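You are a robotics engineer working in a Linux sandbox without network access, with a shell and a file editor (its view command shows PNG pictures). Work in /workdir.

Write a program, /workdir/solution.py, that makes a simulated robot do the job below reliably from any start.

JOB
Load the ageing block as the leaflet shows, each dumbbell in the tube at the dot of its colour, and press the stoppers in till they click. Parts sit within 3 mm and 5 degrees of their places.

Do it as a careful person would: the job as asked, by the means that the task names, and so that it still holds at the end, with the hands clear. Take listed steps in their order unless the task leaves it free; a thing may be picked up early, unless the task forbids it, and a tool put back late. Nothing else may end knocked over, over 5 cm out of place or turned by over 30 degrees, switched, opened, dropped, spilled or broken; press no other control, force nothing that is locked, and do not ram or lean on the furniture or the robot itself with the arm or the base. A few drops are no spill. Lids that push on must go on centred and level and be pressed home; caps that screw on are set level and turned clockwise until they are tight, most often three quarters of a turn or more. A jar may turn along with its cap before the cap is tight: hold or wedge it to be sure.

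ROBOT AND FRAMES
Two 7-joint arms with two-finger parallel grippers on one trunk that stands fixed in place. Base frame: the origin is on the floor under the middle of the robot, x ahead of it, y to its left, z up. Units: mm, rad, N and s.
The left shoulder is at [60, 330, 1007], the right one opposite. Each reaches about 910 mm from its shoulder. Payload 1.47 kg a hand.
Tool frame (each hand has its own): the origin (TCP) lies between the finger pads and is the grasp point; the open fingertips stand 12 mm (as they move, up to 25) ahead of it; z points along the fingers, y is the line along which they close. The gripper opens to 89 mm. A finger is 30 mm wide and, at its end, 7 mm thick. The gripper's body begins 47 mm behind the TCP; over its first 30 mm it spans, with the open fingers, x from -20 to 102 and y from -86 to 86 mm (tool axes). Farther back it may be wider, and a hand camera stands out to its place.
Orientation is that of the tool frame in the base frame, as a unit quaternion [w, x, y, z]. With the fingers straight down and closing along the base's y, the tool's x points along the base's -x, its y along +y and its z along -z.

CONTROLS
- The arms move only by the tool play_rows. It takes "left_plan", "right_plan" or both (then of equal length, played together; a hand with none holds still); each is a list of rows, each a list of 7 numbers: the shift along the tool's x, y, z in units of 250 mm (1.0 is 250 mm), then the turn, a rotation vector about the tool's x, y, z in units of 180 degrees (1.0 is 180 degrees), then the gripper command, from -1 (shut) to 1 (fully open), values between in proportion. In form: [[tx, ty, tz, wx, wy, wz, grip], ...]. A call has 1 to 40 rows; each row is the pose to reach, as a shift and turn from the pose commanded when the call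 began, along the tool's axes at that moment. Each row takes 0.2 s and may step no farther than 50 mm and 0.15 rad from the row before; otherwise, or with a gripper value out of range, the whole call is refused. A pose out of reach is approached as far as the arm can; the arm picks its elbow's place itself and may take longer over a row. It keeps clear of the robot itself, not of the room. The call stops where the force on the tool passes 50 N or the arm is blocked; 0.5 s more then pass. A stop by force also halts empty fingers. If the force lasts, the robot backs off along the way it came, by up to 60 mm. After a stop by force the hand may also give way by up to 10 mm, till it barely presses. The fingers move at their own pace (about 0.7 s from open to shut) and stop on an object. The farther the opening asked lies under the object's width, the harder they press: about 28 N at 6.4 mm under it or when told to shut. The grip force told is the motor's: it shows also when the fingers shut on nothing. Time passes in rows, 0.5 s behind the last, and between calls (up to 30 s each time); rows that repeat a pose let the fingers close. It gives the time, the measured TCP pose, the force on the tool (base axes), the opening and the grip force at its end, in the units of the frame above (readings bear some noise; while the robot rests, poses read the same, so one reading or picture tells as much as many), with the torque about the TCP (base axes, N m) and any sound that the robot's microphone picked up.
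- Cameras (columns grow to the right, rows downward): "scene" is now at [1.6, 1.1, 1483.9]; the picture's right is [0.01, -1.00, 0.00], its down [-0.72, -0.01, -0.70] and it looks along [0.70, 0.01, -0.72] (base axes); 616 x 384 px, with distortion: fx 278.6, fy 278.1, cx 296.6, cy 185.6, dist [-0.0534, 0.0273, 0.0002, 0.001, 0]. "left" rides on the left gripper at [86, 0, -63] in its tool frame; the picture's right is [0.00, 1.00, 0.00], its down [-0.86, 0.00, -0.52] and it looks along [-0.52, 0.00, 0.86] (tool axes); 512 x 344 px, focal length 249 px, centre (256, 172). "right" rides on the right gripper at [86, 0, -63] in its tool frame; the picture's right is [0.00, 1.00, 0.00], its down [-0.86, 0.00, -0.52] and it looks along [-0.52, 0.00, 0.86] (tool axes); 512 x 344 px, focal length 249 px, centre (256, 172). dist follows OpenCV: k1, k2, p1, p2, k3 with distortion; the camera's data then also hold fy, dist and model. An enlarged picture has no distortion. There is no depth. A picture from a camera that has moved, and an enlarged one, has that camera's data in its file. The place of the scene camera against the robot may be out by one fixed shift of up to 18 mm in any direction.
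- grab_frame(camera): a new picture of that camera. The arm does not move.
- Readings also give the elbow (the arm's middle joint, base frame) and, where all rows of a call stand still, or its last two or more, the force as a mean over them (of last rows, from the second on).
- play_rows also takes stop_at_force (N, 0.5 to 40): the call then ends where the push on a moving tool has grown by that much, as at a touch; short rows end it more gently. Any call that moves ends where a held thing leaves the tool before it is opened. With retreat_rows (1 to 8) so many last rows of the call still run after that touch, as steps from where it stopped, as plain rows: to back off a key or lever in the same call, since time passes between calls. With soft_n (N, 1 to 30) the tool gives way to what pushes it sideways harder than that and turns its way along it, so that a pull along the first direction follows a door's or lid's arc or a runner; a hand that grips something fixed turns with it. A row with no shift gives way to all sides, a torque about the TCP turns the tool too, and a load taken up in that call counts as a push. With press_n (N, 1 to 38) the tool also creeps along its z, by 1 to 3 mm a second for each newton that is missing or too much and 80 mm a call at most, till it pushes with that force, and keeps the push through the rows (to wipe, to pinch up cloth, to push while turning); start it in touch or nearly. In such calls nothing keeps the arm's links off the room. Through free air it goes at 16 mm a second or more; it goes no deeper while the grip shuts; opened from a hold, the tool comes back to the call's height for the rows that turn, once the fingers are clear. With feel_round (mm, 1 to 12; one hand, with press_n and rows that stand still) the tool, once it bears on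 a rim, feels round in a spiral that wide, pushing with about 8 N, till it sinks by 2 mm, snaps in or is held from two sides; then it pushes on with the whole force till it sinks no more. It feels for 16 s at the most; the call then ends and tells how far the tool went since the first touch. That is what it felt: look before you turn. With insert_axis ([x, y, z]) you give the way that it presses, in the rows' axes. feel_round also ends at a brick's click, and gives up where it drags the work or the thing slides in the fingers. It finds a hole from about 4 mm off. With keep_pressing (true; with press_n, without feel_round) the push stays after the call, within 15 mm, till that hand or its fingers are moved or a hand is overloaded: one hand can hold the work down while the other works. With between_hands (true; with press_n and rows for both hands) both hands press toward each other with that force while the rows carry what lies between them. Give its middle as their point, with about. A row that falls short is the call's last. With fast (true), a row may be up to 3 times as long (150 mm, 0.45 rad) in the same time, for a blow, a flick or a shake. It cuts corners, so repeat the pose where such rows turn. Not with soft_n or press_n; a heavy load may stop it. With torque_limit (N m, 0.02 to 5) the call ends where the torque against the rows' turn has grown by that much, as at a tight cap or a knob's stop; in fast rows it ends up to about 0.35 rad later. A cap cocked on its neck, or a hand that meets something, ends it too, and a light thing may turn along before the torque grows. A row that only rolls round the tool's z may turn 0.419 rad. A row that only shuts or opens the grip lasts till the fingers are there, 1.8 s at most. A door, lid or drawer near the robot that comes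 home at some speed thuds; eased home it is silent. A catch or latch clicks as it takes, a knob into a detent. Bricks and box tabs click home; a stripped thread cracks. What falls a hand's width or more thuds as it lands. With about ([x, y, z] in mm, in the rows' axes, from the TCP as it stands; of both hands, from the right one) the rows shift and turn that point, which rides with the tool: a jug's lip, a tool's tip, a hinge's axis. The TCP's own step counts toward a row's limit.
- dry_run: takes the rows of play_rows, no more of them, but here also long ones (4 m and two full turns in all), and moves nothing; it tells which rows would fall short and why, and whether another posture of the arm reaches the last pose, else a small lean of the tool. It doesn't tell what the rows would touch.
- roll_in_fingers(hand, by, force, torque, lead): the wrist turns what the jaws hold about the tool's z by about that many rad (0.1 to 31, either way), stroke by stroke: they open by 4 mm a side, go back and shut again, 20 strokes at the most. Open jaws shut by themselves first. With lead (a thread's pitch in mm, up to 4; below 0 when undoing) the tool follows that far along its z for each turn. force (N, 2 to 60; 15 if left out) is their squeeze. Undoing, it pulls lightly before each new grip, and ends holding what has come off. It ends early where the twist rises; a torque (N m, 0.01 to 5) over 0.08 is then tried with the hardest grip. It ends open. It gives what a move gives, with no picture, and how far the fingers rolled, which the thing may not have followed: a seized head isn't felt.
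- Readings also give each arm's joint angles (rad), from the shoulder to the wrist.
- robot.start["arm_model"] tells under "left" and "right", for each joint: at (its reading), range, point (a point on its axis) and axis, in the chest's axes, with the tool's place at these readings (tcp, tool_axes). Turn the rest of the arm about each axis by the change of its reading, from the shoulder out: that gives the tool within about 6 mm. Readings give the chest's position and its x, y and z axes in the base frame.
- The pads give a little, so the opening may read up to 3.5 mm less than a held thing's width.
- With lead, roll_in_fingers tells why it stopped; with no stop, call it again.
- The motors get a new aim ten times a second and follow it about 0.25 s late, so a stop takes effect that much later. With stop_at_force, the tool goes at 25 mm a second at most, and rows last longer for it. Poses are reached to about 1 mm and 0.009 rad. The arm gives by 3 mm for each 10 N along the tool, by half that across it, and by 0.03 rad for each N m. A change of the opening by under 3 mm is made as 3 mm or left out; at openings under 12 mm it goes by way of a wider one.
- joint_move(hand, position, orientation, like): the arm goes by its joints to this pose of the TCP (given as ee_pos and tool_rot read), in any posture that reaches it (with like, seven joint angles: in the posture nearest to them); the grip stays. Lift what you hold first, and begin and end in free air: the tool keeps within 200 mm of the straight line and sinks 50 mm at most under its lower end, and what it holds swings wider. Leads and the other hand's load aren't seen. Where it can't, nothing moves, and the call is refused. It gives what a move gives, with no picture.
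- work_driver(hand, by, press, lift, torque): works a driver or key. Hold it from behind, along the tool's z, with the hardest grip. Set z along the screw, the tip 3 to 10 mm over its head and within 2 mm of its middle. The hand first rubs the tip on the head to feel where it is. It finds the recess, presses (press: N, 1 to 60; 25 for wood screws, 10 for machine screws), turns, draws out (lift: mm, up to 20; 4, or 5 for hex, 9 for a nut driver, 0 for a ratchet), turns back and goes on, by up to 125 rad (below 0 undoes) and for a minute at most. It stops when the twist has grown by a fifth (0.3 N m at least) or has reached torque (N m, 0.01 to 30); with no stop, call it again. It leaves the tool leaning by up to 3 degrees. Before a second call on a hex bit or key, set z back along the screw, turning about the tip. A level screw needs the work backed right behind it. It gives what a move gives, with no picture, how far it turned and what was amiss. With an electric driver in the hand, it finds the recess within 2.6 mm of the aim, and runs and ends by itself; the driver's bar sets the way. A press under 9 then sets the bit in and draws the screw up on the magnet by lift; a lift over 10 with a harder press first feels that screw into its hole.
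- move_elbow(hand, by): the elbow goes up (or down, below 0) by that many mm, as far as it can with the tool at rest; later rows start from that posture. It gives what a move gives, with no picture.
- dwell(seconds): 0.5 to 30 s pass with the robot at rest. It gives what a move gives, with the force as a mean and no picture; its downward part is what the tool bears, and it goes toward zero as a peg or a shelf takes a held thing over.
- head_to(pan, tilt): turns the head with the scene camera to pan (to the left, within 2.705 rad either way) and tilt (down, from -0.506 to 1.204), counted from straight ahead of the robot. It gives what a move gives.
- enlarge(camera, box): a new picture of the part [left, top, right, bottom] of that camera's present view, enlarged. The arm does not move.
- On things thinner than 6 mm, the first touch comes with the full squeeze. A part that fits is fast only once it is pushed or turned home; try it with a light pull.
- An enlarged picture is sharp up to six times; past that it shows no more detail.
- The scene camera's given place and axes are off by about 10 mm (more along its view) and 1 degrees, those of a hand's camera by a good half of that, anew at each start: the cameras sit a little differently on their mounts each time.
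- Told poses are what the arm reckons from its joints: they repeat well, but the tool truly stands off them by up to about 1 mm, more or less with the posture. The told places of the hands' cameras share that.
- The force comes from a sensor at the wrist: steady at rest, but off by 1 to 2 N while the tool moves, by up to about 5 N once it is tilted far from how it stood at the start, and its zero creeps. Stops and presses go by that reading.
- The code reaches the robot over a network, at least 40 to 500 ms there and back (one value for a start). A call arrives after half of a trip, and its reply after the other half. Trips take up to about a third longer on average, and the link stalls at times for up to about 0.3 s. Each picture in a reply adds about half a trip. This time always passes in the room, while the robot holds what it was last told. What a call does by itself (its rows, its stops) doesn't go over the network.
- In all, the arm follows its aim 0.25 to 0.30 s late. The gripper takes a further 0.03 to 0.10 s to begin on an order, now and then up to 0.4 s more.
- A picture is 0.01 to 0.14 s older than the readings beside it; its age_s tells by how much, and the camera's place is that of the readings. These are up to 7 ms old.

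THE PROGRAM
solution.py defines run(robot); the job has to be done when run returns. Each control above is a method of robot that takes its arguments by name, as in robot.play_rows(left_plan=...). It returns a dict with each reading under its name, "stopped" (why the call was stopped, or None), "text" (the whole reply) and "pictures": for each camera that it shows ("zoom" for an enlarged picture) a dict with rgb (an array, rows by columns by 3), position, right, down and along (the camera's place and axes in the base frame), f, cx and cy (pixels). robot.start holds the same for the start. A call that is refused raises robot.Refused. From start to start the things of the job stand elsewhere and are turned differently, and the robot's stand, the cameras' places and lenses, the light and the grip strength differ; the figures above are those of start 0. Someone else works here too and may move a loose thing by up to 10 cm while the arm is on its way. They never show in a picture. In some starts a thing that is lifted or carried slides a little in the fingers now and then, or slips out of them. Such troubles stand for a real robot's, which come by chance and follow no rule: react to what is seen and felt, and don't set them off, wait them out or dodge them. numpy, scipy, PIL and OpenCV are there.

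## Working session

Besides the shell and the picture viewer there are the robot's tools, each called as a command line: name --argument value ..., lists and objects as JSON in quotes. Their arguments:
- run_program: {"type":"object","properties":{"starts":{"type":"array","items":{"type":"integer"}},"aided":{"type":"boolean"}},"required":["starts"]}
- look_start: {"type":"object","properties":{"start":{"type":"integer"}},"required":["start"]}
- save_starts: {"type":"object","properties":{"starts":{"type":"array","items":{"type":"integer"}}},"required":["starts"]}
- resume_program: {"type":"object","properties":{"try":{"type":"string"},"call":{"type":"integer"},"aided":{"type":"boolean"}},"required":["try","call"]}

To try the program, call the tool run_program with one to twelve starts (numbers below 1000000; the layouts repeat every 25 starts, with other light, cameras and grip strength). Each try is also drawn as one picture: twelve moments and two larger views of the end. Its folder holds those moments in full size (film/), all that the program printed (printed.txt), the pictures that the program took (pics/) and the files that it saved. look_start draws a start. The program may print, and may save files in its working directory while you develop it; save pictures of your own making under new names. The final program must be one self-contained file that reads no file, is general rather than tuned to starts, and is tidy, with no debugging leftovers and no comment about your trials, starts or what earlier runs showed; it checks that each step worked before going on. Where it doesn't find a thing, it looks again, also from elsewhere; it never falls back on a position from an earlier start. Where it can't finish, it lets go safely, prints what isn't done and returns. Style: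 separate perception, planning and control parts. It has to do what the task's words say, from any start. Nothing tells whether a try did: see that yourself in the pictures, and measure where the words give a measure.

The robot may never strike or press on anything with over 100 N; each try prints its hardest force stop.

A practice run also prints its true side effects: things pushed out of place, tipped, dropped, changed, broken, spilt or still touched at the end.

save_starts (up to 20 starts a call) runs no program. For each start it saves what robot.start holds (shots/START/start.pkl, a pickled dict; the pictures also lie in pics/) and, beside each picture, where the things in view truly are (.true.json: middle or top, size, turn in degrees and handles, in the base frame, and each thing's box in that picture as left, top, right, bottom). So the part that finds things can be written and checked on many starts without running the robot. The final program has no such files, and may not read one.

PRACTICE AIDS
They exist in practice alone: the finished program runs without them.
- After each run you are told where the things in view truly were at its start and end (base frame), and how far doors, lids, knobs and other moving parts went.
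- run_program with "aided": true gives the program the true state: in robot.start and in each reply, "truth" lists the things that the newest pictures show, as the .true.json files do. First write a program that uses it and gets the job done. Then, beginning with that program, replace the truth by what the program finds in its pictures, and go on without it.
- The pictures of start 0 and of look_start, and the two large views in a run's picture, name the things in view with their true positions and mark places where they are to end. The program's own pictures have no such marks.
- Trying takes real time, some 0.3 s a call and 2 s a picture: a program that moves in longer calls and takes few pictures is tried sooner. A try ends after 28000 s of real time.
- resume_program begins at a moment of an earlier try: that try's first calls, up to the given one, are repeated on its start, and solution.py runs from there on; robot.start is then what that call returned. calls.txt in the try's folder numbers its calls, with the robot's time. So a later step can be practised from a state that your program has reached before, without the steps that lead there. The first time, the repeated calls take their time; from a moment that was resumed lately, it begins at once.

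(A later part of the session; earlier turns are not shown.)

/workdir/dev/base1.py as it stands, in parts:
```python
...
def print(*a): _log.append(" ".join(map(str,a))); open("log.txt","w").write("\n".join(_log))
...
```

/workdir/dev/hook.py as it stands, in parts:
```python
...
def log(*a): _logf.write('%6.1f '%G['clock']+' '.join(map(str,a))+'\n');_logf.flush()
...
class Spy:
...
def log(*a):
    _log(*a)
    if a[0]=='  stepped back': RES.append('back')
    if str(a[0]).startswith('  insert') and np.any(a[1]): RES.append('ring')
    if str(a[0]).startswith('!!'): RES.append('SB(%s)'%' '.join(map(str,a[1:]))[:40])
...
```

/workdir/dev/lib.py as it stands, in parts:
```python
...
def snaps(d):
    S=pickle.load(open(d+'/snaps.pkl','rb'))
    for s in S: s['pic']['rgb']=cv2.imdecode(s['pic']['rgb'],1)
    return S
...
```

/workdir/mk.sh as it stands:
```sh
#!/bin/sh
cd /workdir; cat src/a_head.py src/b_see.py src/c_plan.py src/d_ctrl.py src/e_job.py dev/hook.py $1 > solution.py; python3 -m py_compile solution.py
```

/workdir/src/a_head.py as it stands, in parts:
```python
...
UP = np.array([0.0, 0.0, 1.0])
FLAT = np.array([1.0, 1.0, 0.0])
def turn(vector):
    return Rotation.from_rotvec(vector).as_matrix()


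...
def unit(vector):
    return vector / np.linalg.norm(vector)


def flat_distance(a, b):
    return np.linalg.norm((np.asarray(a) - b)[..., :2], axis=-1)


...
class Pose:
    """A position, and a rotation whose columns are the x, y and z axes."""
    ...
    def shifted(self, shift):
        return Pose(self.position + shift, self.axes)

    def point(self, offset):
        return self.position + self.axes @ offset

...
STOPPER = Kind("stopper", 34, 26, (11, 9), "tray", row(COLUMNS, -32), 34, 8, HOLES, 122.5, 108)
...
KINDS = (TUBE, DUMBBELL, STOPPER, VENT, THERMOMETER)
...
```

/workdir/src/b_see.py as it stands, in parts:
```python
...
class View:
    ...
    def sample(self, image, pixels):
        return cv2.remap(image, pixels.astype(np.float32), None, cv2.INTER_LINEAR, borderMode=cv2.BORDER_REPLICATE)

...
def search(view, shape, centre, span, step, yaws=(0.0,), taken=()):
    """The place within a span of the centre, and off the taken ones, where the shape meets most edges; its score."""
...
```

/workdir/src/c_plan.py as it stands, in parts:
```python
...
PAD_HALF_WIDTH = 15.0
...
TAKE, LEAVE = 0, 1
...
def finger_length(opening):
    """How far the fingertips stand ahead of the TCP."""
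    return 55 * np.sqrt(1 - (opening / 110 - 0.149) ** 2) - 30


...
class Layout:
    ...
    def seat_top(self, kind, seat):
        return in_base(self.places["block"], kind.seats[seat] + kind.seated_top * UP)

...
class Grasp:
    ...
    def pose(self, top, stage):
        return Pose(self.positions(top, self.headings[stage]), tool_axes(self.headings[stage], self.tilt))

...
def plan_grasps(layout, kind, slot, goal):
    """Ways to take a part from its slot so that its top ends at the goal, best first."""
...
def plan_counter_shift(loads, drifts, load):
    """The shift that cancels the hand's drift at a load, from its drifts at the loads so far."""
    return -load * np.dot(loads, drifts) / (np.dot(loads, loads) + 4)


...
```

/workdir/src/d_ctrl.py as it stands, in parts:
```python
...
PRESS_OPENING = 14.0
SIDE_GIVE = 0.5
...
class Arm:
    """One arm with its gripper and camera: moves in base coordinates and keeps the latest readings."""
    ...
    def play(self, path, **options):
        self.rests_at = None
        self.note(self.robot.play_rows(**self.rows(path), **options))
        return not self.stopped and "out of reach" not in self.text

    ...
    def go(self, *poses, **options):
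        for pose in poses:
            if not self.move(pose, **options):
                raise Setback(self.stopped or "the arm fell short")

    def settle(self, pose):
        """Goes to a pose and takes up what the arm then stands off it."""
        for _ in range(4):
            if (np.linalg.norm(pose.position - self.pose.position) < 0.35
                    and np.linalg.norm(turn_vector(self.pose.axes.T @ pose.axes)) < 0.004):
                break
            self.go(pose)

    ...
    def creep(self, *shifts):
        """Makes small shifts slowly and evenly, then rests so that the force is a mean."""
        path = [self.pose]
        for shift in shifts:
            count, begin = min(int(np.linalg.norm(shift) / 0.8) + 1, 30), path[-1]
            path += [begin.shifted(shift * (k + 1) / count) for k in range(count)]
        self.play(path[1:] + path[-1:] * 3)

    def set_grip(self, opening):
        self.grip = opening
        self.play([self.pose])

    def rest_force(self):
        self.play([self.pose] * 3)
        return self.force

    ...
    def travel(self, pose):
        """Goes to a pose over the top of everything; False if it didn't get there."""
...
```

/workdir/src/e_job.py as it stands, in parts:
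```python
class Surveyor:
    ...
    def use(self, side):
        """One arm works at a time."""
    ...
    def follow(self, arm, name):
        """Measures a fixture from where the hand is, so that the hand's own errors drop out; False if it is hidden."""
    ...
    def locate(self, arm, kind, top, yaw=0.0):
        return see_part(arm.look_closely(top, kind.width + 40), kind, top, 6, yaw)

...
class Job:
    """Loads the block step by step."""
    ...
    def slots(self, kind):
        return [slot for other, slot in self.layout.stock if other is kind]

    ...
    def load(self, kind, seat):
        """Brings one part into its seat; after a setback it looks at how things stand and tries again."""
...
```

resume_program --try "runs/060_start128" --call 936 --aided true

```text
start 128: the program ran to its end; ended at 1586 s after 4 calls; force stops 0; side effects: ta stopper3 is still touched; picture: runs/063_start128/film.png
truly, at the start (base frame, mm): ageing block middle [661.0, 46.0, 855.0], turned 158.0 degrees; ageing tube middle [697.0, 413.0, 888.0], turned -95.0 degrees; small dumbbell middle [608.0, 312.0, 875.0], turned -95.0 degrees; vent pipe middle [736.0, -94.0, 873.0], turned -87.0 degrees; ageing tube middle [692.0, 359.0, 888.0], turned -95.0 degrees; vent pipe middle [738.0, -138.0, 873.0], turned -87.0 degrees; ageing tube middle [687.0, 305.0, 888.0], turned -95.0 degrees; small dumbbell middle [603.0, 259.0, 875.0], turned -95.0 degrees; vent pipe middle [740.0, -182.0, 873.0], turned -87.0 degrees; ageing tube middle [682.0, 251.0, 888.0], turned -95.0 degrees; small dumbbell middle [613.0, 366.0, 875.0], turned -95.0 degrees; vent pipe middle [743.0, -226.0, 873.0], turned -87.0 degrees; dial thermometer middle [745.0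, -271.0, 875.0], turned -87.0 degrees; stopper middle [660.0, -107.0, 851.0], turned -87.0 degrees; stopper middle [663.0, -161.0, 851.0], turned -87.0 degrees; stopper middle [666.0, -215.0, 851.0], turned -87.0 degrees
truly, at the end (base frame, mm): ageing block middle [661.0, 46.0, 855.0], turned 158.0 degrees; ageing tube middle [610.0, 58.0, 888.0], turned -115.0 degrees; vent pipe middle [739.0, -97.0, 873.0], turned -85.0 degrees; ageing tube middle [656.0, 39.0, 888.0], turned -111.0 degrees; small dumbbell middle [703.0, 19.0, 879.0], turned 157.0 degrees; vent pipe middle [740.0, -140.0, 873.0], turned -88.0 degrees; ageing tube middle [703.0, 20.0, 888.0], turned -111.0 degrees; small dumbbell middle [658.0, 39.0, 879.0], turned -20.0 degrees; ageing tube middle [748.0, 1.0, 888.0], turned -112.0 degrees; small dumbbell middle [609.0, 58.0, 879.0], turned 158.0 degrees; stopper middle [703.0, 20.0, 939.0], turned -104.0 degrees; stopper middle [748.0, 1.0, 939.0], turned -69.0 degrees; stopper middle [656.0, 39.0, 939.0], turned -118.0 degrees; stopper middle [610.0, 58.0, 939.0], turned -83.0 degrees; parts board middle [698.0, -188.0, 850.0], turned -88.0 degrees; leaflet middle [911.0, 39.0, 963.0], turned -90.0 degrees
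[606.8, 55.8, 981.4] [1.0, -1.5, 20.8] 14.4
[('ing tube', [610.0, 58.0, 888.0], 0), ('dumbbell', [609.0, 58.0, 879.0], 0), ('stopper', [610.0, 58.0, 939.0], 0)]
[('ing tube', [610.0, 58.0, 888.0], 0), ('dumbbell', [609.0, 58.0, 879.0], 0), ('stopper', [610.0, 58.0, 939.0], 0)]
```

resume_program --try "runs/060_start128" --call 937 --aided true

```text
start 128: the program ran to its end; ended at 1594 s after 4 calls; force stops 0; side effects: none; picture: runs/064_start128/film.png
truly, at the start (base frame, mm): ageing block middle [661.0, 46.0, 855.0], turned 158.0 degrees; ageing tube middle [697.0, 413.0, 888.0], turned -95.0 degrees; small dumbbell middle [608.0, 312.0, 875.0], turned -95.0 degrees; vent pipe middle [736.0, -94.0, 873.0], turned -87.0 degrees; ageing tube middle [692.0, 359.0, 888.0], turned -95.0 degrees; vent pipe middle [738.0, -138.0, 873.0], turned -87.0 degrees; ageing tube middle [687.0, 305.0, 888.0], turned -95.0 degrees; small dumbbell middle [603.0, 259.0, 875.0], turned -95.0 degrees; vent pipe middle [740.0, -182.0, 873.0], turned -87.0 degrees; ageing tube middle [682.0, 251.0, 888.0], turned -95.0 degrees; small dumbbell middle [613.0, 366.0, 875.0], turned -95.0 degrees; vent pipe middle [743.0, -226.0, 873.0], turned -87.0 degrees; dial thermometer middle [745.0, -271.0, 875.0], turned -87.0 degrees; stopper middle [660.0, -107.0, 851.0], turned -87.0 degrees; stopper middle [663.0, -161.0, 851.0], turned -87.0 degrees; stopper middle [666.0, -215.0, 851.0], turned -87.0 degrees
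truly, at the end (base frame, mm): ageing block middle [661.0, 46.0, 855.0], turned 158.0 degrees; ageing tube middle [610.0, 58.0, 888.0], turned -115.0 degrees; vent pipe middle [739.0, -97.0, 873.0], turned -85.0 degrees; ageing tube middle [656.0, 39.0, 888.0], turned -111.0 degrees; small dumbbell middle [703.0, 19.0, 879.0], turned 157.0 degrees; vent pipe middle [740.0, -140.0, 873.0], turned -88.0 degrees; ageing tube middle [703.0, 20.0, 888.0], turned -111.0 degrees; small dumbbell middle [658.0, 39.0, 879.0], turned -20.0 degrees; ageing tube middle [748.0, 1.0, 888.0], turned -112.0 degrees; small dumbbell middle [610.0, 62.0, 879.0], turned 158.0 degrees; stopper middle [703.0, 20.0, 939.0], turned -104.0 degrees; stopper middle [748.0, 1.0, 939.0], turned -69.0 degrees; stopper middle [656.0, 39.0, 939.0], turned -118.0 degrees; stopper middle [610.0, 58.0, 939.0], turned -83.0 degrees; parts board middle [698.0, -188.0, 850.0], turned -88.0 degrees; leaflet middle [911.0, 39.0, 963.0], turned -90.0 degrees
[608.4, 56.0, 985.0] [0.8, -0.6, 0.1] 14.4
[('ing tube', [610.0, 58.0, 888.0], 0), ('dumbbell', [610.0, 62.0, 879.0], 7), ('stopper', [610.0, 58.0, 939.0], 0)]
[('ing tube', [610.0, 58.0, 888.0], 0), ('dumbbell', [610.0, 62.0, 879.0], 7), ('stopper', [610.0, 58.0, 939.0], 0)]
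```

```bash
cd /workdir; cat > dev/x13.py <<'EOF'
# dev: from the hand over a stopper: press, then unload in steps, telling places and forces in the block's axes
def run(robot):
    arm=Arm(robot,'right');R=turn(np.radians(158)*UP)
    corner = np.array([-PAD_HALF_WIDTH, 0, finger_length(PRESS_OPENING)]);arm.grip=PRESS_OPENING
    zero, start = arm.force, arm.pose.point(corner)
    def tell(tag):
        print(tag,'sent',(sent@R),'moved',(arm.pose.point(corner)-start)@R,'F',(arm.force-zero)@R)
    sent, shift, loads, drifts = np.zeros(3), -5 * UP, [], []
    for _ in range(20):
        arm.creep(shift)
        sent, force, moved = sent + shift, arm.force - zero, arm.pose.point(corner) - start
        tell('load')
        clicked = "snap" in arm.text
        if clicked or force[2] > 30 or moved[2] < -11:
            break
        loads.append(force[2])
        drifts.append(moved - sent - SIDE_GIVE * force)
        shift = (plan_counter_shift(loads, drifts, force[2] + 3.3) - sent) * FLAT - 3 * UP
    back=moved[2]*UP-sent
    for k in range(10):
        arm.creep(back/10);sent=sent+back/10;tell('back')
    for k in range(3):
        arm.creep(UP);sent=sent+UP;tell('up')
    T=robot.grab_frame(camera='right')['truth']
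    print([(t['name'][-8:],t['centre'],t['tilt']) for t in T if t['name'] in('small dumbbell','ageing tube','stopper') and np.hypot(t['centre'][0]-610,t['centre'][1]-58)<20])
EOF
./mk.sh dev/x13.py
```

```text
(no output)
```

resume_program --try "runs/060_start128" --call 928 --aided true

```text
start 128: the program ran to its end; ended at 1608 s after 22 calls; force stops 0; side effects: none; picture: runs/065_start128/film.png
truly, at the start (base frame, mm): ageing block middle [661.0, 46.0, 855.0], turned 158.0 degrees; ageing tube middle [697.0, 413.0, 888.0], turned -95.0 degrees; small dumbbell middle [608.0, 312.0, 875.0], turned -95.0 degrees; vent pipe middle [736.0, -94.0, 873.0], turned -87.0 degrees; ageing tube middle [692.0, 359.0, 888.0], turned -95.0 degrees; vent pipe middle [738.0, -138.0, 873.0], turned -87.0 degrees; ageing tube middle [687.0, 305.0, 888.0], turned -95.0 degrees; small dumbbell middle [603.0, 259.0, 875.0], turned -95.0 degrees; vent pipe middle [740.0, -182.0, 873.0], turned -87.0 degrees; ageing tube middle [682.0, 251.0, 888.0], turned -95.0 degrees; small dumbbell middle [613.0, 366.0, 875.0], turned -95.0 degrees; vent pipe middle [743.0, -226.0, 873.0], turned -87.0 degrees; dial thermometer middle [745.0, -271.0, 875.0], turned -87.0 degrees; stopper middle [660.0, -107.0, 851.0], turned -87.0 degrees; stopper middle [663.0, -161.0, 851.0], turned -87.0 degrees; stopper middle [666.0, -215.0, 851.0], turned -87.0 degrees
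truly, at the end (base frame, mm): ageing block middle [661.0, 46.0, 855.0], turned 158.0 degrees; ageing tube middle [610.0, 58.0, 888.0], turned -115.0 degrees; vent pipe middle [739.0, -97.0, 873.0], turned -85.0 degrees; ageing tube middle [656.0, 39.0, 888.0], turned -111.0 degrees; small dumbbell middle [703.0, 19.0, 879.0], turned 157.0 degrees; vent pipe middle [740.0, -140.0, 873.0], turned -88.0 degrees; ageing tube middle [703.0, 20.0, 888.0], turned -111.0 degrees; small dumbbell middle [658.0, 39.0, 879.0], turned -20.0 degrees; ageing tube middle [748.0, 1.0, 888.0], turned -112.0 degrees; small dumbbell middle [609.0, 58.0, 879.0], turned 158.0 degrees; stopper middle [703.0, 20.0, 939.0], turned -104.0 degrees; stopper middle [748.0, 1.0, 939.0], turned -69.0 degrees; stopper middle [656.0, 39.0, 939.0], turned -118.0 degrees; stopper middle [610.0, 58.0, 939.0], turned -83.0 degrees; parts board middle [698.0, -188.0, 850.0], turned -88.0 degrees; leaflet middle [911.0, 39.0, 963.0], turned -90.0 degrees
load sent [ 0.  0. -5.] moved [-0.2   0.02 -2.89] F [0.09 0.22 2.85]
load sent [ 0.35  0.13 -8.  ] moved [-0.64 -0.41 -2.97] F [0.14 0.51 5.83]
load sent [  1.36   0.96 -11.  ] moved [-0.38 -0.18 -3.05] F [-0.15  0.35  8.36]
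load sent [  2.09   1.59 -14.  ] moved [ 0.65 -0.2  -3.34] F [-0.85  0.31 11.11]
load sent [  1.94   2.25 -17.  ] moved [ 0.56 -0.04 -3.42] F [-0.45  0.07 13.87]
load sent [  1.91   2.77 -20.  ] moved [ 0.77 -0.36 -3.51] F [-0.55  0.23 16.73]
load sent [  1.76   3.49 -23.  ] moved [ 0.49 -0.17 -3.69] F [-0.29 -0.21 19.57]
load sent [  1.77   4.04 -26.  ] moved [ 0.04  0.09 -4.39] F [-0.44  0.45 21.13]
back sent [  1.59   3.64 -23.84] moved [ 0.45  0.15 -4.39] F [-0.69  0.32 19.95]
back sent [  1.41   3.24 -21.68] moved [ 0.17  0.32 -4.41] F [-0.24 -0.08 17.14]
back sent [  1.24   2.83 -19.52] moved [ 0.43  0.55 -4.32] F [-0.16 -0.29 15.12]
back sent [  1.06   2.43 -17.36] moved [ 0.2  -0.24 -4.32] F [-0.28  0.47 13.24]
back sent [  0.88   2.02 -15.2 ] moved [ 0.18 -0.11 -4.34] F [ 0.01  0.26 11.28]
back sent [  0.71   1.62 -13.04] moved [ 0.21  0.23 -4.25] F [ 0.15 -0.24  9.16]
back sent [  0.53   1.21 -10.87] moved [ 0.48  0.29 -4.26] F [-0.13 -0.31  7.14]
back sent [ 0.35  0.81 -8.71] moved [ 0.45  0.23 -4.16] F [-0.13 -0.24  5.36]
back sent [ 0.18  0.4  -6.55] moved [ 0.42  0.09 -4.18] F [-0.13  0.    3.67]
back sent [-0.    0.   -4.39] moved [ 0.42  0.1  -4.09] F [-0.11 -0.09  0.97]
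up sent [-0.    0.   -3.39] moved [ 0.38  0.08 -2.99] F [-0.05  0.1   0.02]
up sent [-0.    0.   -2.39] moved [ 0.55  0.05 -2.19] F [-0.03  0.14  0.03]
up sent [-0.    0.   -1.39] moved [ 0.56  0.15 -1.09] F [-0.06  0.16  0.02]
[('ing tube', [610.0, 58.0, 888.0], 0), ('dumbbell', [609.0, 58.0, 879.0], 0), ('stopper', [610.0, 58.0, 939.0], 0)]
```

```bash
cd /workdir; cat > dev/x13.py <<'EOF'
# dev: from the hand over a stopper: many presses, each unloaded with a halt at low load
def run(robot):
    arm=Arm(robot,'right');R=turn(np.radians(158)*UP)
    corner = np.array([-PAD_HALF_WIDTH, 0, finger_length(PRESS_OPENING)]);arm.grip=PRESS_OPENING
    home=arm.pose;out=[]
    for cycle in range(16):
        arm.settle(home.shifted(-UP*(cycle>0)))
        zero, start = arm.rest_force(), arm.pose.point(corner)
        def now(): return np.r_[(arm.pose.point(corner)-start)@R,(arm.force-zero)@R]
        sent, shift, loads, drifts = np.zeros(3), -5 * UP, [], []
        for _ in range(20):
            arm.creep(shift)
            sent, force, moved = sent + shift, arm.force - zero, arm.pose.point(corner) - start
            if force[2] > 20: break
            loads.append(force[2])
            drifts.append(moved - sent - SIDE_GIVE * force)
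            shift = (plan_counter_shift(loads, drifts, force[2] + 3.3) - sent) * FLAT - 3 * UP
        back=moved[2]*UP-sent;rec=[now()]
        arm.creep(back*0.85);rec.append(now())
        for k in range(7):
            arm.creep(back*0.04);rec.append(now())
        arm.creep(3*UP);rec.append(now());out.append(rec)
        T=robot.grab_frame(camera='right')['truth']
        print([t['tilt'] for t in T if t['name']=='small dumbbell' and np.hypot(t['centre'][0]-610,t['centre'][1]-58)<20],end='')
    np.save('out.npy',out)
EOF
./mk.sh dev/x13.py
```

```text
(no output)
```

resume_program --try "runs/060_start128" --call 928 --aided true

```text
start 128: the program ran to its end; ended at 2240 s after 347 calls; force stops 0; side effects: none; picture: runs/066_start128/film.png
truly, at the start (base frame, mm): ageing block middle [661.0, 46.0, 855.0], turned 158.0 degrees; ageing tube middle [697.0, 413.0, 888.0], turned -95.0 degrees; small dumbbell middle [608.0, 312.0, 875.0], turned -95.0 degrees; vent pipe middle [736.0, -94.0, 873.0], turned -87.0 degrees; ageing tube middle [692.0, 359.0, 888.0], turned -95.0 degrees; vent pipe middle [738.0, -138.0, 873.0], turned -87.0 degrees; ageing tube middle [687.0, 305.0, 888.0], turned -95.0 degrees; small dumbbell middle [603.0, 259.0, 875.0], turned -95.0 degrees; vent pipe middle [740.0, -182.0, 873.0], turned -87.0 degrees; ageing tube middle [682.0, 251.0, 888.0], turned -95.0 degrees; small dumbbell middle [613.0, 366.0, 875.0], turned -95.0 degrees; vent pipe middle [743.0, -226.0, 873.0], turned -87.0 degrees; dial thermometer middle [745.0, -271.0, 875.0], turned -87.0 degrees; stopper middle [660.0, -107.0, 851.0], turned -87.0 degrees; stopper middle [663.0, -161.0, 851.0], turned -87.0 degrees;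 stopper middle [666.0, -215.0, 851.0], turned -87.0 degrees
truly, at the end (base frame, mm): ageing block middle [661.0, 46.0, 855.0], turned 158.0 degrees; ageing tube middle [610.0, 59.0, 888.0], turned -115.0 degrees; vent pipe middle [739.0, -97.0, 873.0], turned -85.0 degrees; ageing tube middle [656.0, 39.0, 888.0], turned -111.0 degrees; small dumbbell middle [703.0, 20.0, 879.0], turned 157.0 degrees; vent pipe middle [740.0, -140.0, 873.0], turned -88.0 degrees; ageing tube middle [703.0, 20.0, 888.0], turned -111.0 degrees; small dumbbell middle [658.0, 40.0, 879.0], turned -20.0 degrees; ageing tube middle [748.0, 1.0, 888.0], turned -112.0 degrees; small dumbbell middle [608.0, 59.0, 879.0], turned 159.0 degrees; stopper middle [703.0, 20.0, 939.0], turned -104.0 degrees; stopper middle [748.0, 1.0, 939.0], turned -69.0 degrees; stopper middle [656.0, 39.0, 939.0], turned -118.0 degrees; stopper middle [610.0, 59.0, 939.0], turned -83.0 degrees; parts board middle [698.0, -188.0, 850.0], turned -88.0 degrees; leaflet middle [911.0, 39.0, 963.0], turned -90.0 degrees
[0][0][0][0][0][0][0][0][0][0][0][0][0][0][0][0]
```

```bash
cd /workdir; python3 -c "
import numpy as np,glob
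np.set_printoptions(precision=2,suppress=True,linewidth=220)
o=np.load(sorted(glob.glob('runs/*/out.npy'))[-1])
print('Fz',o[:,:,5].mean(0))
for n,i in (('moved thin',1),('F thin',4)): print(n);print(o[:10,:,i])
print('step sd',np.diff(o,axis=1).std(0).T)
"
```

```text
Fz [21.14  4.51  3.85  2.92  2.55  1.53  0.38 -0.01 -0.05 -0.05]
moved thin
[[ 0.37  0.32  0.05  0.02  0.04  0.1  -0.01  0.03 -0.01 -0.05]
 [ 0.41 -0.46 -0.46 -0.42 -0.23 -0.19 -1.11 -1.28 -1.24 -1.4 ]
 [ 0.07 -0.09 -0.46  0.18 -0.14 -0.    0.17  0.17  0.35  0.11]
 [ 0.09 -0.28 -0.28 -0.47 -0.42 -0.28 -0.46 -0.22 -0.81 -0.78]
 [-0.17 -0.18 -0.14 -0.36 -0.38 -0.31 -0.22 -0.12 -0.03 -1.02]
 [ 0.2  -0.15 -0.43 -0.35 -0.27 -0.24 -0.12 -0.91 -0.94 -0.85]
 [-0.05 -0.13 -0.11 -0.09 -0.09  0.03  0.27 -0.19 -0.83 -0.74]
 [ 0.34  0.19  0.75  0.73  0.64  0.77 -0.43 -0.47 -0.47 -0.34]
 [ 0.62 -0.27 -0.27 -0.31 -0.16 -0.01 -0.32 -1.23 -1.27 -0.94]
 [ 0.22 -0.13  0.11  0.07  0.15  0.15 -0.43 -0.6  -0.62 -0.7 ]]
F thin
[[ 0.35 -0.09  0.18  0.24  0.12 -0.    0.12  0.11  0.02  0.1 ]
 [-0.38  0.43  0.4   0.33  0.19 -0.02  0.05  0.02  0.05  0.07]
 [ 0.42 -0.22  0.31 -0.34  0.03 -0.35 -0.27  0.02  0.16  0.1 ]
 [ 0.15  0.02 -0.09  0.05  0.02 -0.14 -0.12 -0.02  0.12  0.14]
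 [ 0.15 -0.12 -0.16  0.08  0.03 -0.07  0.07  0.1   0.11  0.1 ]
 [ 0.67  0.37  0.48  0.43  0.27  0.09  0.05  0.05 -0.    0.04]
 [ 0.16  0.1   0.16  0.08  0.15  0.01  0.09  0.02  0.07  0.06]
 [ 0.56  0.53  0.11  0.1   0.1   0.03  0.15  0.09  0.08  0.13]
 [-0.13  0.41  0.44  0.29  0.12 -0.06 -0.15 -0.1  -0.25 -0.25]
 [ 1.17  0.72  0.42  0.54  0.39  0.38  0.52  0.11  0.04  0.1 ]]
step sd [[0.51 0.13 0.07 0.08 0.22 0.17 0.21 0.41 0.2 ]
 [0.39 0.22 0.18 0.11 0.21 0.41 0.36 0.34 0.28]
 [0.1  0.05 0.12 0.04 0.07 0.55 0.34 0.43 0.39]
 [0.48 0.1  0.08 0.07 0.15 0.17 0.11 0.05 0.1 ]
 [0.43 0.24 0.19 0.13 0.11 0.1  0.19 0.08 0.08]
 [0.93 0.43 0.2  0.32 0.59 0.26 0.47 0.05 0.1 ]]
```

```bash
cd /workdir; cat > dev/x13.py <<'EOF'
# dev: from the hand over a stopper: presses with a growing sideways error at lift-off, till the dumbbell falls
import json
def run(robot):
    arm=Arm(robot,'right');R=turn(np.radians(158)*UP)
    corner = np.array([-PAD_HALF_WIDTH, 0, finger_length(PRESS_OPENING)]);arm.grip=PRESS_OPENING
    home0=arm.pose
    for seat,mode in enumerate(json.load(open('/workdir/dev/modes.json'))):
        home=home0.shifted(R@[-50*seat,0,0]);spot=np.array([610,58,0])+R@[-50*seat,0,0];arm.go(arm.pose.shifted(10*UP),home.shifted(8*UP));o=[]
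        for cycle,err in enumerate([0,.5,-.5,1,-1,1.5,-1.5,2,-2,3,-3,4,-4]):
            arm.settle(home.shifted(-UP*(cycle+seat>0)))
            zero, start = arm.rest_force(), arm.pose.point(corner)
            sent, shift, loads, drifts = np.zeros(3), -5 * UP, [], []
            for _ in range(20):
                arm.creep(shift)
                sent, force, moved = sent + shift, arm.force - zero, arm.pose.point(corner) - start
                if force[2] > 20: break
                loads.append(force[2])
                drifts.append(moved - sent - SIDE_GIVE * force)
                shift = (plan_counter_shift(loads, drifts, force[2] + 3.3) - sent) * FLAT - 3 * UP
            def tilt(): return [t['tilt'] for t in robot.grab_frame(camera='right')['truth'] if t['name']=='small dumbbell' and flat_distance(t['centre'],spot)<20]
            back=moved[2]*UP-sent+R@[0,err,0]
            if mode=='slow': arm.creep(back,3*UP)
            elif mode=='fast': arm.play([arm.pose.shifted(unit(back)*49)]*2)
            elif mode=='faster': arm.play([arm.pose.shifted(unit(back)*100)]*2,fast=True)
            arm.rest_force();t=tilt();o.append('%g:%s'%(err,t))
            if t and t[0]>3: break
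        print(mode,*o)
EOF
echo '["slow","fast","slow","fast"]' > dev/modes.json; ./mk.sh dev/x13.py
```

```text
(no output)
```

resume_program --try "runs/060_start128" --call 928 --aided true

```text
start 128: the program ran to its end; ended at 2582 s after 568 calls; force stops 0; side effects: none; picture: runs/067_start128/film.png
truly, at the start (base frame, mm): ageing block middle [661.0, 46.0, 855.0], turned 158.0 degrees; ageing tube middle [697.0, 413.0, 888.0], turned -95.0 degrees; small dumbbell middle [608.0, 312.0, 875.0], turned -95.0 degrees; vent pipe middle [736.0, -94.0, 873.0], turned -87.0 degrees; ageing tube middle [692.0, 359.0, 888.0], turned -95.0 degrees; vent pipe middle [738.0, -138.0, 873.0], turned -87.0 degrees; ageing tube middle [687.0, 305.0, 888.0], turned -95.0 degrees; small dumbbell middle [603.0, 259.0, 875.0], turned -95.0 degrees; vent pipe middle [740.0, -182.0, 873.0], turned -87.0 degrees; ageing tube middle [682.0, 251.0, 888.0], turned -95.0 degrees; small dumbbell middle [613.0, 366.0, 875.0], turned -95.0 degrees; vent pipe middle [743.0, -226.0, 873.0], turned -87.0 degrees; dial thermometer middle [745.0, -271.0, 875.0], turned -87.0 degrees; stopper middle [660.0, -107.0, 851.0], turned -87.0 degrees; stopper middle [663.0, -161.0, 851.0], turned -87.0 degrees; stopper middle [666.0, -215.0, 851.0], turned -87.0 degrees
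truly, at the end (base frame, mm): ageing block middle [661.0, 46.0, 855.0], turned 158.0 degrees; ageing tube middle [609.0, 58.0, 888.0], turned -116.0 degrees; vent pipe middle [739.0, -97.0, 873.0], turned -85.0 degrees; ageing tube middle [656.0, 40.0, 888.0], turned -110.0 degrees; small dumbbell middle [704.0, 24.0, 879.0], turned 157.0 degrees; vent pipe middle [740.0, -140.0, 873.0], turned -88.0 degrees; ageing tube middle [703.0, 20.0, 888.0], turned -111.0 degrees; small dumbbell middle [656.0, 36.0, 879.0], turned -19.0 degrees; vent pipe middle [742.0, -184.0, 873.0], turned -88.0 degrees; ageing tube middle [749.0, 2.0, 888.0], turned -112.0 degrees; small dumbbell middle [610.0, 63.0, 879.0], turned 158.0 degrees; stopper middle [703.0, 20.0, 939.0], turned -104.0 degrees; stopper middle [749.0, 2.0, 939.0], turned -69.0 degrees; stopper middle [656.0, 40.0, 939.0], turned -118.0 degrees; stopper middle [609.0, 58.0, 939.0], turned -84.0 degrees; leaflet middle [911.0, 39.0, 963.0], turned -90.0 degrees
slow 0:[0] 0.5:[0] -0.5:[0] 1:[0] -1:[2] 1.5:[7]
fast 0:[0] 0.5:[0] -0.5:[0] 1:[0] -1:[0] 1.5:[0] -1.5:[0] 2:[0] -2:[0] 3:[7]
slow 0:[0] 0.5:[0] -0.5:[0] 1:[0] -1:[0] 1.5:[7]
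fast 0:[] 0.5:[] -0.5:[] 1:[] -1:[] 1.5:[] -1.5:[] 2:[] -2:[] 3:[] -3:[] 4:[] -4:[]
```

```bash
cd /workdir; sed -i 's/\[0,.5,-.5,1,-1,1.5,-1.5,2,-2,3,-3,4,-4\]/[0,1.5,-1.5,2,-2,2.5,-2.5,3,-3,4,-4,5,-5]/' dev/x13.py; echo '["faster","faster","fast"]' > dev/modes.json; ./mk.sh dev/x13.py
```

```text
(no output)
```

resume_program --try "runs/060_start128" --call 928 --aided true

```text
start 128: the program ran to its end; ended at 1891 s after 192 calls; force stops 0; side effects: none; picture: runs/068_start128/film.png
truly, at the start (base frame, mm): ageing block middle [661.0, 46.0, 855.0], turned 158.0 degrees; ageing tube middle [697.0, 413.0, 888.0], turned -95.0 degrees; small dumbbell middle [608.0, 312.0, 875.0], turned -95.0 degrees; vent pipe middle [736.0, -94.0, 873.0], turned -87.0 degrees; ageing tube middle [692.0, 359.0, 888.0], turned -95.0 degrees; vent pipe middle [738.0, -138.0, 873.0], turned -87.0 degrees; ageing tube middle [687.0, 305.0, 888.0], turned -95.0 degrees; small dumbbell middle [603.0, 259.0, 875.0], turned -95.0 degrees; vent pipe middle [740.0, -182.0, 873.0], turned -87.0 degrees; ageing tube middle [682.0, 251.0, 888.0], turned -95.0 degrees; small dumbbell middle [613.0, 366.0, 875.0], turned -95.0 degrees; vent pipe middle [743.0, -226.0, 873.0], turned -87.0 degrees; dial thermometer middle [745.0, -271.0, 875.0], turned -87.0 degrees; stopper middle [660.0, -107.0, 851.0], turned -87.0 degrees; stopper middle [663.0, -161.0, 851.0], turned -87.0 degrees; stopper middle [666.0, -215.0, 851.0], turned -87.0 degrees
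truly, at the end (base frame, mm): ageing block middle [661.0, 46.0, 855.0], turned 158.0 degrees; ageing tube middle [610.0, 59.0, 888.0], turned -115.0 degrees; vent pipe middle [739.0, -97.0, 873.0], turned -85.0 degrees; ageing tube middle [656.0, 40.0, 888.0], turned -110.0 degrees; small dumbbell middle [705.0, 25.0, 879.0], turned 157.0 degrees; vent pipe middle [740.0, -140.0, 873.0], turned -88.0 degrees; ageing tube middle [703.0, 21.0, 888.0], turned -111.0 degrees; small dumbbell middle [656.0, 36.0, 879.0], turned -19.0 degrees; vent pipe middle [742.0, -184.0, 873.0], turned -88.0 degrees; ageing tube middle [748.0, 1.0, 888.0], turned -112.0 degrees; small dumbbell middle [607.0, 55.0, 879.0], turned 158.0 degrees; stopper middle [703.0, 21.0, 939.0], turned -104.0 degrees; stopper middle [748.0, 1.0, 939.0], turned -69.0 degrees; stopper middle [656.0, 40.0, 939.0], turned -118.0 degrees; stopper middle [610.0, 59.0, 939.0], turned -83.0 degrees; leaflet middle [911.0, 39.0, 963.0], turned -90.0 degrees
faster 0:[0] 1.5:[7]
faster 0:[0] 1.5:[0] -1.5:[0] 2:[0] -2:[0] 2.5:[7]
fast 0:[0] 1.5:[0] -1.5:[0] 2:[7]
```

```bash
cd /workdir; cat > dev/mkst2.py <<'EOF'
# states just after the last stopper, for resumed experiments
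import pickle,re,glob,os
out=pickle.load(open('dev/states2.pkl','rb')) if os.path.exists('dev/states2.pkl') else {}
for d in sorted(glob.glob('runs/060_*')):
    n=int(d.split('start')[-1]);L=open(d+'/log.txt').read().split('\n');S=pickle.load(open(d+'/snaps.pkl','rb'))
    calls=[(int(l.split()[0]),float(l.split()[1])) for l in open(d+'/calls.txt')]
    st={}
    for kind in('tube','dumbbell','stopper'):
        i=max(i for i,l in enumerate(L) if 'placed '+kind in l)
        if kind=='dumbbell': i=min(i for i,l in enumerate(L) if re.search(r'\d stopper \d [lr]',l))-1
        t=float(L[i][:6]);c=max(c for c,tt in calls if tt<=t+.05)
        s=[s for s in S if s['clock']<=t+.05]
        st[kind]=dict(call=c,places=s[-1]['places'],corr={x['side']:x['corr'] for x in s})
    out[n]=st;print(d,{k:v['call'] for k,v in st.items()})
pickle.dump(out,open('dev/states2.pkl','wb'))
EOF
python3 dev/mkst2.py
cat > dev/rig.py <<'EOF'
import os,random,json
def restore(robot,stage):
    n=int(os.getcwd().split('start')[-1]);ST=pickle.load(open('/workdir/dev/states2.pkl','rb'))[n][stage]
    job=Job(Spy(robot));L=job.layout
    L.places={k:np.array(v) for k,v in ST['places'].items()}
    for s,c in ST['corr'].items(): job.arms[s].correction=np.array(c)
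    for k in KINDS[:1+['tube','dumbbell','stopper'].index(stage)]:
        for i in range(4): L.loaded.add((k,i));del L.stock[k,i]
    job.dumbbell_slots=[2,0,3,1]
    return job,n
EOF
cat > dev/x14.py <<'EOF'
# dev: all stoppers in; presses again and again, lifting off in several ways; notes how the dumbbell rocks
def run(robot):
    job,n=restore(robot,'stopper');L=job.layout;R=turn(L.places['block'][3]*UP);rnd=random.SystemRandom();modes=json.load(open('/workdir/dev/modes.json'))
    corner = np.array([-PAD_HALF_WIDTH, 0, finger_length(PRESS_OPENING)])
    for seat in range(4):
        top=L.seat_top(STOPPER,seat);L.stock[STOPPER,0]=STOPPER.slots[rnd.randrange(4)]+34*UP
        gs=plan_grasps(L,STOPPER,0,top);del L.stock[STOPPER,0]
        g=gs[0];arm=job.surveyor.use(g.side)
        if not arm.travel(g.pose(top+30*UP,LEAVE)): continue
        job.surveyor.follow(arm,'block');top=job.surveyor.locate(arm,STOPPER,L.seat_top(STOPPER,seat))
        if top is None: continue
        axes=g.pose(top,LEAVE).axes;arm.set_grip(PRESS_OPENING);o=[]
        def tilt(): return [t['tilt'] for t in robot.grab_frame(camera=g.side)['truth'] if t['name']=='small dumbbell' and flat_distance(t['centre'],top)<20]
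        for mode in [m for _ in range(3) for m in rnd.sample(modes,len(modes))]:
            arm.settle(Pose(top + 4 * UP - axes @ corner, axes))
            zero, start = arm.rest_force(), arm.pose.point(corner)
            sent, shift, loads, drifts = np.zeros(3), -5 * UP, [], []
            for _ in range(20):
                arm.creep(shift)
                sent, force, moved = sent + shift, arm.force - zero, arm.pose.point(corner) - start
                if force[2] > 20: break
                loads.append(force[2])
                drifts.append(moved - sent - SIDE_GIVE * force)
                shift = (plan_counter_shift(loads, drifts, force[2] + 3.3) - sent) * FLAT - 3 * UP
            if mode[0]=='c':
                for _ in range(4):
                    if np.linalg.norm(force[:2])<0.3: break
                    shift=force*FLAT*0.9;arm.creep(shift);sent,force=sent+shift,arm.force-zero
            back=moved[2]*UP-sent
            if mode=='slow': arm.play([arm.pose.shifted(back*k/27) for k in range(1,31)])
            else: arm.play([arm.pose.shifted(unit(back)*49)])
            t=tilt()+tilt()+tilt();o.append(mode[0]+''.join(map(str,t)))
            open('/workdir/dev/lifts.jsonl','a').write(json.dumps(dict(n=n,seat=seat,mode=mode,t=t,F=(force@R).tolist(),back=(back@R).tolist()))+'\n')
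            if not t or t[-1]>3: break
        print(seat,g.side[0],round(np.degrees(g.tilt)),*o,end='; ')
        arm.go(arm.pose.shifted(20*UP))
EOF
echo '["slow","fast","cfast"]' > dev/modes.json; ./mk.sh "dev/rig.py dev/x14.py"
```

```text
runs/060_start126 {'tube': 225, 'dumbbell': 569, 'stopper': 821}
runs/060_start127 {'tube': 221, 'dumbbell': 625, 'stopper': 920}
runs/060_start128 {'tube': 227, 'dumbbell': 638, 'stopper': 941}
runs/060_start129 {'tube': 228, 'dumbbell': 646, 'stopper': 941}
runs/060_start130 {'tube': 220, 'dumbbell': 618, 'stopper': 856}
runs/060_start131 {'tube': 222, 'dumbbell': 511, 'stopper': 771}
runs/060_start132 {'tube': 235, 'dumbbell': 628, 'stopper': 876}
runs/060_start133 {'tube': 219, 'dumbbell': 746, 'stopper': 996}
```

resume_program --try "runs/060_start130" --call 856 --aided true

```text
start 130: the program ran to its end; ended at 2548 s after 706 calls; force stops 0; side effects: none; picture: runs/069_start130/film.png
truly, at the start (base frame, mm): ageing block middle [677.0, 44.0, 855.0], turned -85.0 degrees; ageing tube middle [647.0, 435.0, 888.0], turned -85.0 degrees; small dumbbell middle [578.0, 321.0, 875.0], turned -85.0 degrees; vent pipe middle [679.0, -146.0, 873.0], turned -65.0 degrees; ageing tube middle [651.0, 382.0, 888.0], turned -85.0 degrees; small dumbbell middle [568.0, 428.0, 875.0], turned -85.0 degrees; vent pipe middle [697.0, -186.0, 873.0], turned -65.0 degrees; ageing tube middle [656.0, 328.0, 888.0], turned -85.0 degrees; small dumbbell middle [583.0, 267.0, 875.0], turned -85.0 degrees; vent pipe middle [716.0, -226.0, 873.0], turned -65.0 degrees; ageing tube middle [661.0, 274.0, 888.0], turned -85.0 degrees; small dumbbell middle [573.0, 374.0, 875.0], turned -85.0 degrees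; vent pipe middle [734.0, -266.0, 873.0], turned -65.0 degrees; dial thermometer middle [753.0, -307.0, 875.0], turned -65.0 degrees; stopper middle [613.0, -187.0, 851.0], turned -65.0 degrees; stopper middle [636.0, -236.0, 851.0], turned -65.0 degrees
truly, at the end (base frame, mm): ageing block middle [677.0, 44.0, 855.0], turned -85.0 degrees; ageing tube middle [690.0, -7.0, 888.0], turned -110.0 degrees; vent pipe middle [679.0, -148.0, 873.0], turned -57.0 degrees; ageing tube middle [681.0, 93.0, 888.0], turned -151.0 degrees; vent pipe middle [697.0, -188.0, 873.0], turned -65.0 degrees; ageing tube middle [677.0, 142.0, 888.0], turned -130.0 degrees; small dumbbell middle [687.0, 41.0, 879.0], turned -85.0 degrees; vent pipe middle [716.0, -227.0, 873.0], turned -65.0 degrees; ageing tube middle [686.0, 42.0, 888.0], turned -110.0 degrees; small dumbbell middle [692.0, -6.0, 879.0], turned -83.0 degrees; vent pipe middle [734.0, -267.0, 873.0], turned -65.0 degrees; dial thermometer middle [754.0, -308.0, 875.0], turned -65.0 degrees; stopper middle [677.0, 142.0, 939.0], turned -45.0 degrees; stopper middle [681.0, 93.0, 939.0], turned -61.0 degrees; stopper middle [690.0, -7.0, 939.0], turned -24.0 degrees; stopper middle [686.0, 42.0, 939.0], turned 5.0 degrees
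0 r 34 f000 c000 s000 f000 c000 s000 f000 s000 c000; 1 r 40 c011 s000 f000 s000 f000 c000 c000 s110 f000; 2 r 40 s000 c000 f100 c111 s000 f000 c000 f000 s000; 3 l 40 s000 c000 f000 f000 s000 c000 s000 c000 f000;
```

resume_program --try "runs/060_start133" --call 996 --aided true

```text
start 133: the program ran to its end; ended at 2240 s after 514 calls; force stops 0; side effects: none; picture: runs/070_start133/film.png
truly, at the start (base frame, mm): ageing block middle [668.0, 140.0, 855.0], turned 126.0 degrees; ageing tube middle [665.0, 537.0, 888.0], turned -78.0 degrees; vent pipe middle [727.0, -63.0, 873.0], turned -111.0 degrees; ageing tube middle [677.0, 484.0, 888.0], turned -78.0 degrees; small dumbbell middle [588.0, 520.0, 875.0], turned -78.0 degrees; vent pipe middle [711.0, -105.0, 873.0], turned -111.0 degrees; ageing tube middle [688.0, 431.0, 888.0], turned -78.0 degrees; vent pipe middle [695.0, -146.0, 873.0], turned -111.0 degrees; ageing tube middle [700.0, 379.0, 888.0], turned -78.0 degrees; small dumbbell middle [600.0, 467.0, 875.0], turned -78.0 degrees; vent pipe middle [679.0, -187.0, 873.0], turned -111.0 degrees; dial thermometer middle [663.0, -229.0, 875.0], turned -111.0 degrees; stopper middle [653.0, -44.0, 851.0], turned -111.0 degrees; stopper middle [633.0, -95.0, 851.0], turned -111.0 degrees; stopper middle [614.0, -145.0, 851.0], turned -111.0 degrees; stopper middle [594.0, -195.0, 851.0], turned -111.0 degrees
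truly, at the end (base frame, mm): ageing block middle [668.0, 140.0, 855.0], turned 126.0 degrees; ageing tube middle [631.0, 178.0, 888.0], turned -117.0 degrees; vent pipe middle [729.0, -66.0, 873.0], turned -110.0 degrees; vent pipe middle [712.0, -106.0, 873.0], turned -112.0 degrees; ageing tube middle [718.0, 56.0, 888.0], turned -99.0 degrees; vent pipe middle [696.0, -147.0, 873.0], turned -112.0 degrees; ageing tube middle [689.0, 97.0, 888.0], turned -103.0 degrees; small dumbbell middle [630.0, 177.0, 879.0], turned -51.0 degrees; vent pipe middle [679.0, -188.0, 873.0], turned -112.0 degrees; dial thermometer middle [663.0, -229.0, 874.0], turned -112.0 degrees; stopper middle [631.0, 178.0, 939.0], turned -101.0 degrees; stopper middle [718.0, 56.0, 939.0], turned -106.0 degrees; stopper middle [689.0, 97.0, 939.0], turned -102.0 degrees; stopper middle [660.0, 138.0, 939.0], turned -81.0 degrees; leaflet middle [905.0, 170.0, 963.0], turned -85.0 degrees; parts board middle [639.0, 448.0, 845.0], turned -78.0 degrees
0 l 31 s; 1 l 34 s000 f000 c000 f000 s000 c000 s000 f000 c110; 2 l 34 f000 c110 s000 c000 f000 s000 c000 s000 f000; 3 l 34 f000 c000 s000 f000 s000 c110 s000 f000 c000;
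```

```bash
cd /workdir; python3 - <<'EOF'
s=open('dev/x14.py').read()
s=s.replace("if mode[0]=='c':","if False:")
s=s.replace("""            if mode=='slow': arm.play([arm.pose.shifted(back*k/27) for k in range(1,31)])
            else: arm.play([arm.pose.shifted(unit(back)*49)])
""","""            back=back+R@[mode[1]*rnd.choice([-1,1]),mode[2]*rnd.choice([-1,1]),0];c=mode[3]
            arm.play([arm.pose.shifted(back*k/c) for k in range(1,c+1)]+[arm.pose.shifted(back+UP*k*min(20/c,3)) for k in (1,2,3)[:3 if c>10 else 1]])
""")
open('dev/x14.py','w').write(s)
EOF
echo '[["a",0,0.8,27],["b",2.2,0.8,27],["c",0,0.8,4]]' > dev/modes.json; ./mk.sh "dev/rig.py dev/x14.py"
```

```text
(no output)
```

resume_program --try "runs/060_start130" --call 856 --aided true

```text
start 130: the program ran to its end; ended at 2342 s after 549 calls; force stops 0; side effects: none; picture: runs/071_start130/film.png
truly, at the start (base frame, mm): ageing block middle [677.0, 44.0, 855.0], turned -85.0 degrees; ageing tube middle [647.0, 435.0, 888.0], turned -85.0 degrees; small dumbbell middle [578.0, 321.0, 875.0], turned -85.0 degrees; vent pipe middle [679.0, -146.0, 873.0], turned -65.0 degrees; ageing tube middle [651.0, 382.0, 888.0], turned -85.0 degrees; small dumbbell middle [568.0, 428.0, 875.0], turned -85.0 degrees; vent pipe middle [697.0, -186.0, 873.0], turned -65.0 degrees; ageing tube middle [656.0, 328.0, 888.0], turned -85.0 degrees; small dumbbell middle [583.0, 267.0, 875.0], turned -85.0 degrees; vent pipe middle [716.0, -226.0, 873.0], turned -65.0 degrees; ageing tube middle [661.0, 274.0, 888.0], turned -85.0 degrees; small dumbbell middle [573.0, 374.0, 875.0], turned -85.0 degrees; vent pipe middle [734.0, -266.0, 873.0], turned -65.0 degrees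; dial thermometer middle [753.0, -307.0, 875.0], turned -65.0 degrees; stopper middle [613.0, -187.0, 851.0], turned -65.0 degrees; stopper middle [636.0, -236.0, 851.0], turned -65.0 degrees
truly, at the end (base frame, mm): ageing block middle [677.0, 44.0, 855.0], turned -85.0 degrees; ageing tube middle [690.0, -7.0, 888.0], turned -110.0 degrees; vent pipe middle [679.0, -148.0, 873.0], turned -57.0 degrees; ageing tube middle [681.0, 93.0, 888.0], turned -149.0 degrees; vent pipe middle [697.0, -188.0, 873.0], turned -65.0 degrees; ageing tube middle [676.0, 143.0, 888.0], turned -130.0 degrees; vent pipe middle [716.0, -227.0, 873.0], turned -65.0 degrees; ageing tube middle [685.0, 43.0, 888.0], turned -110.0 degrees; small dumbbell middle [692.0, -7.0, 879.0], turned -84.0 degrees; stopper middle [676.0, 143.0, 939.0], turned -45.0 degrees; stopper middle [681.0, 93.0, 939.0], turned -59.0 degrees; stopper middle [690.0, -7.0, 939.0], turned -24.0 degrees; stopper middle [685.0, 43.0, 939.0], turned 5.0 degrees; leaflet middle [919.0, 88.0, 963.0], turned -93.0 degrees; parts board middle [677.0, -248.0, 850.0], turned -65.0 degrees; parts board middle [610.0, 351.0, 845.0], turned -85.0 degrees
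truly, parts that move: third island drawer slides from 0 (shut) to 360 (open) mm: 0 at the start, 0 to 0 on the way, 0 at the end
0 r 34 c000 b100 a011 a101 c000 b000 a000 b110 c666; 1 r 40 a000 b666; 2 l 40 c111 b000 a000 b222 a000 c000 a111 b111 c000; 3 r 40 c000 a000 b000 b000 a000 c000 a000 b101 c000;
```

resume_program --try "runs/060_start133" --call 996 --aided true

```text
start 133: the program ran to its end; ended at 2134 s after 408 calls; force stops 0; side effects: none; picture: runs/072_start133/film.png
truly, at the start (base frame, mm): ageing block middle [668.0, 140.0, 855.0], turned 126.0 degrees; ageing tube middle [665.0, 537.0, 888.0], turned -78.0 degrees; vent pipe middle [727.0, -63.0, 873.0], turned -111.0 degrees; ageing tube middle [677.0, 484.0, 888.0], turned -78.0 degrees; small dumbbell middle [588.0, 520.0, 875.0], turned -78.0 degrees; vent pipe middle [711.0, -105.0, 873.0], turned -111.0 degrees; ageing tube middle [688.0, 431.0, 888.0], turned -78.0 degrees; vent pipe middle [695.0, -146.0, 873.0], turned -111.0 degrees; ageing tube middle [700.0, 379.0, 888.0], turned -78.0 degrees; small dumbbell middle [600.0, 467.0, 875.0], turned -78.0 degrees; vent pipe middle [679.0, -187.0, 873.0], turned -111.0 degrees; dial thermometer middle [663.0, -229.0, 875.0], turned -111.0 degrees; stopper middle [653.0, -44.0, 851.0], turned -111.0 degrees; stopper middle [633.0, -95.0, 851.0], turned -111.0 degrees; stopper middle [614.0, -145.0, 851.0], turned -111.0 degrees; stopper middle [594.0, -195.0, 851.0], turned -111.0 degrees
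truly, at the end (base frame, mm): ageing block middle [668.0, 140.0, 855.0], turned 126.0 degrees; ageing tube middle [631.0, 179.0, 888.0], turned -118.0 degrees; vent pipe middle [729.0, -66.0, 873.0], turned -110.0 degrees; ageing tube middle [660.0, 138.0, 888.0], turned -117.0 degrees; small dumbbell middle [693.0, 100.0, 879.0], turned -54.0 degrees; vent pipe middle [712.0, -106.0, 873.0], turned -112.0 degrees; ageing tube middle [718.0, 56.0, 888.0], turned -99.0 degrees; vent pipe middle [696.0, -147.0, 873.0], turned -112.0 degrees; ageing tube middle [689.0, 97.0, 888.0], turned -103.0 degrees; small dumbbell middle [630.0, 177.0, 879.0], turned -52.0 degrees; vent pipe middle [679.0, -188.0, 873.0], turned -112.0 degrees; dial thermometer middle [663.0, -229.0, 874.0], turned -112.0 degrees; stopper middle [631.0, 179.0, 939.0], turned -102.0 degrees; stopper middle [718.0, 56.0, 939.0], turned -106.0 degrees; stopper middle [689.0, 97.0, 939.0], turned -102.0 degrees; stopper middle [660.0, 138.0, 939.0], turned -82.0 degrees
0 l 31 b; 1 l 34 a000 b111 c000 b210 a000 c000 a000 c000 b666; 2 l 34 b222 c000 a000 b777; 3 l 34 a000 c000 b000 a000 c000 b000 c000 b222 a000;
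```

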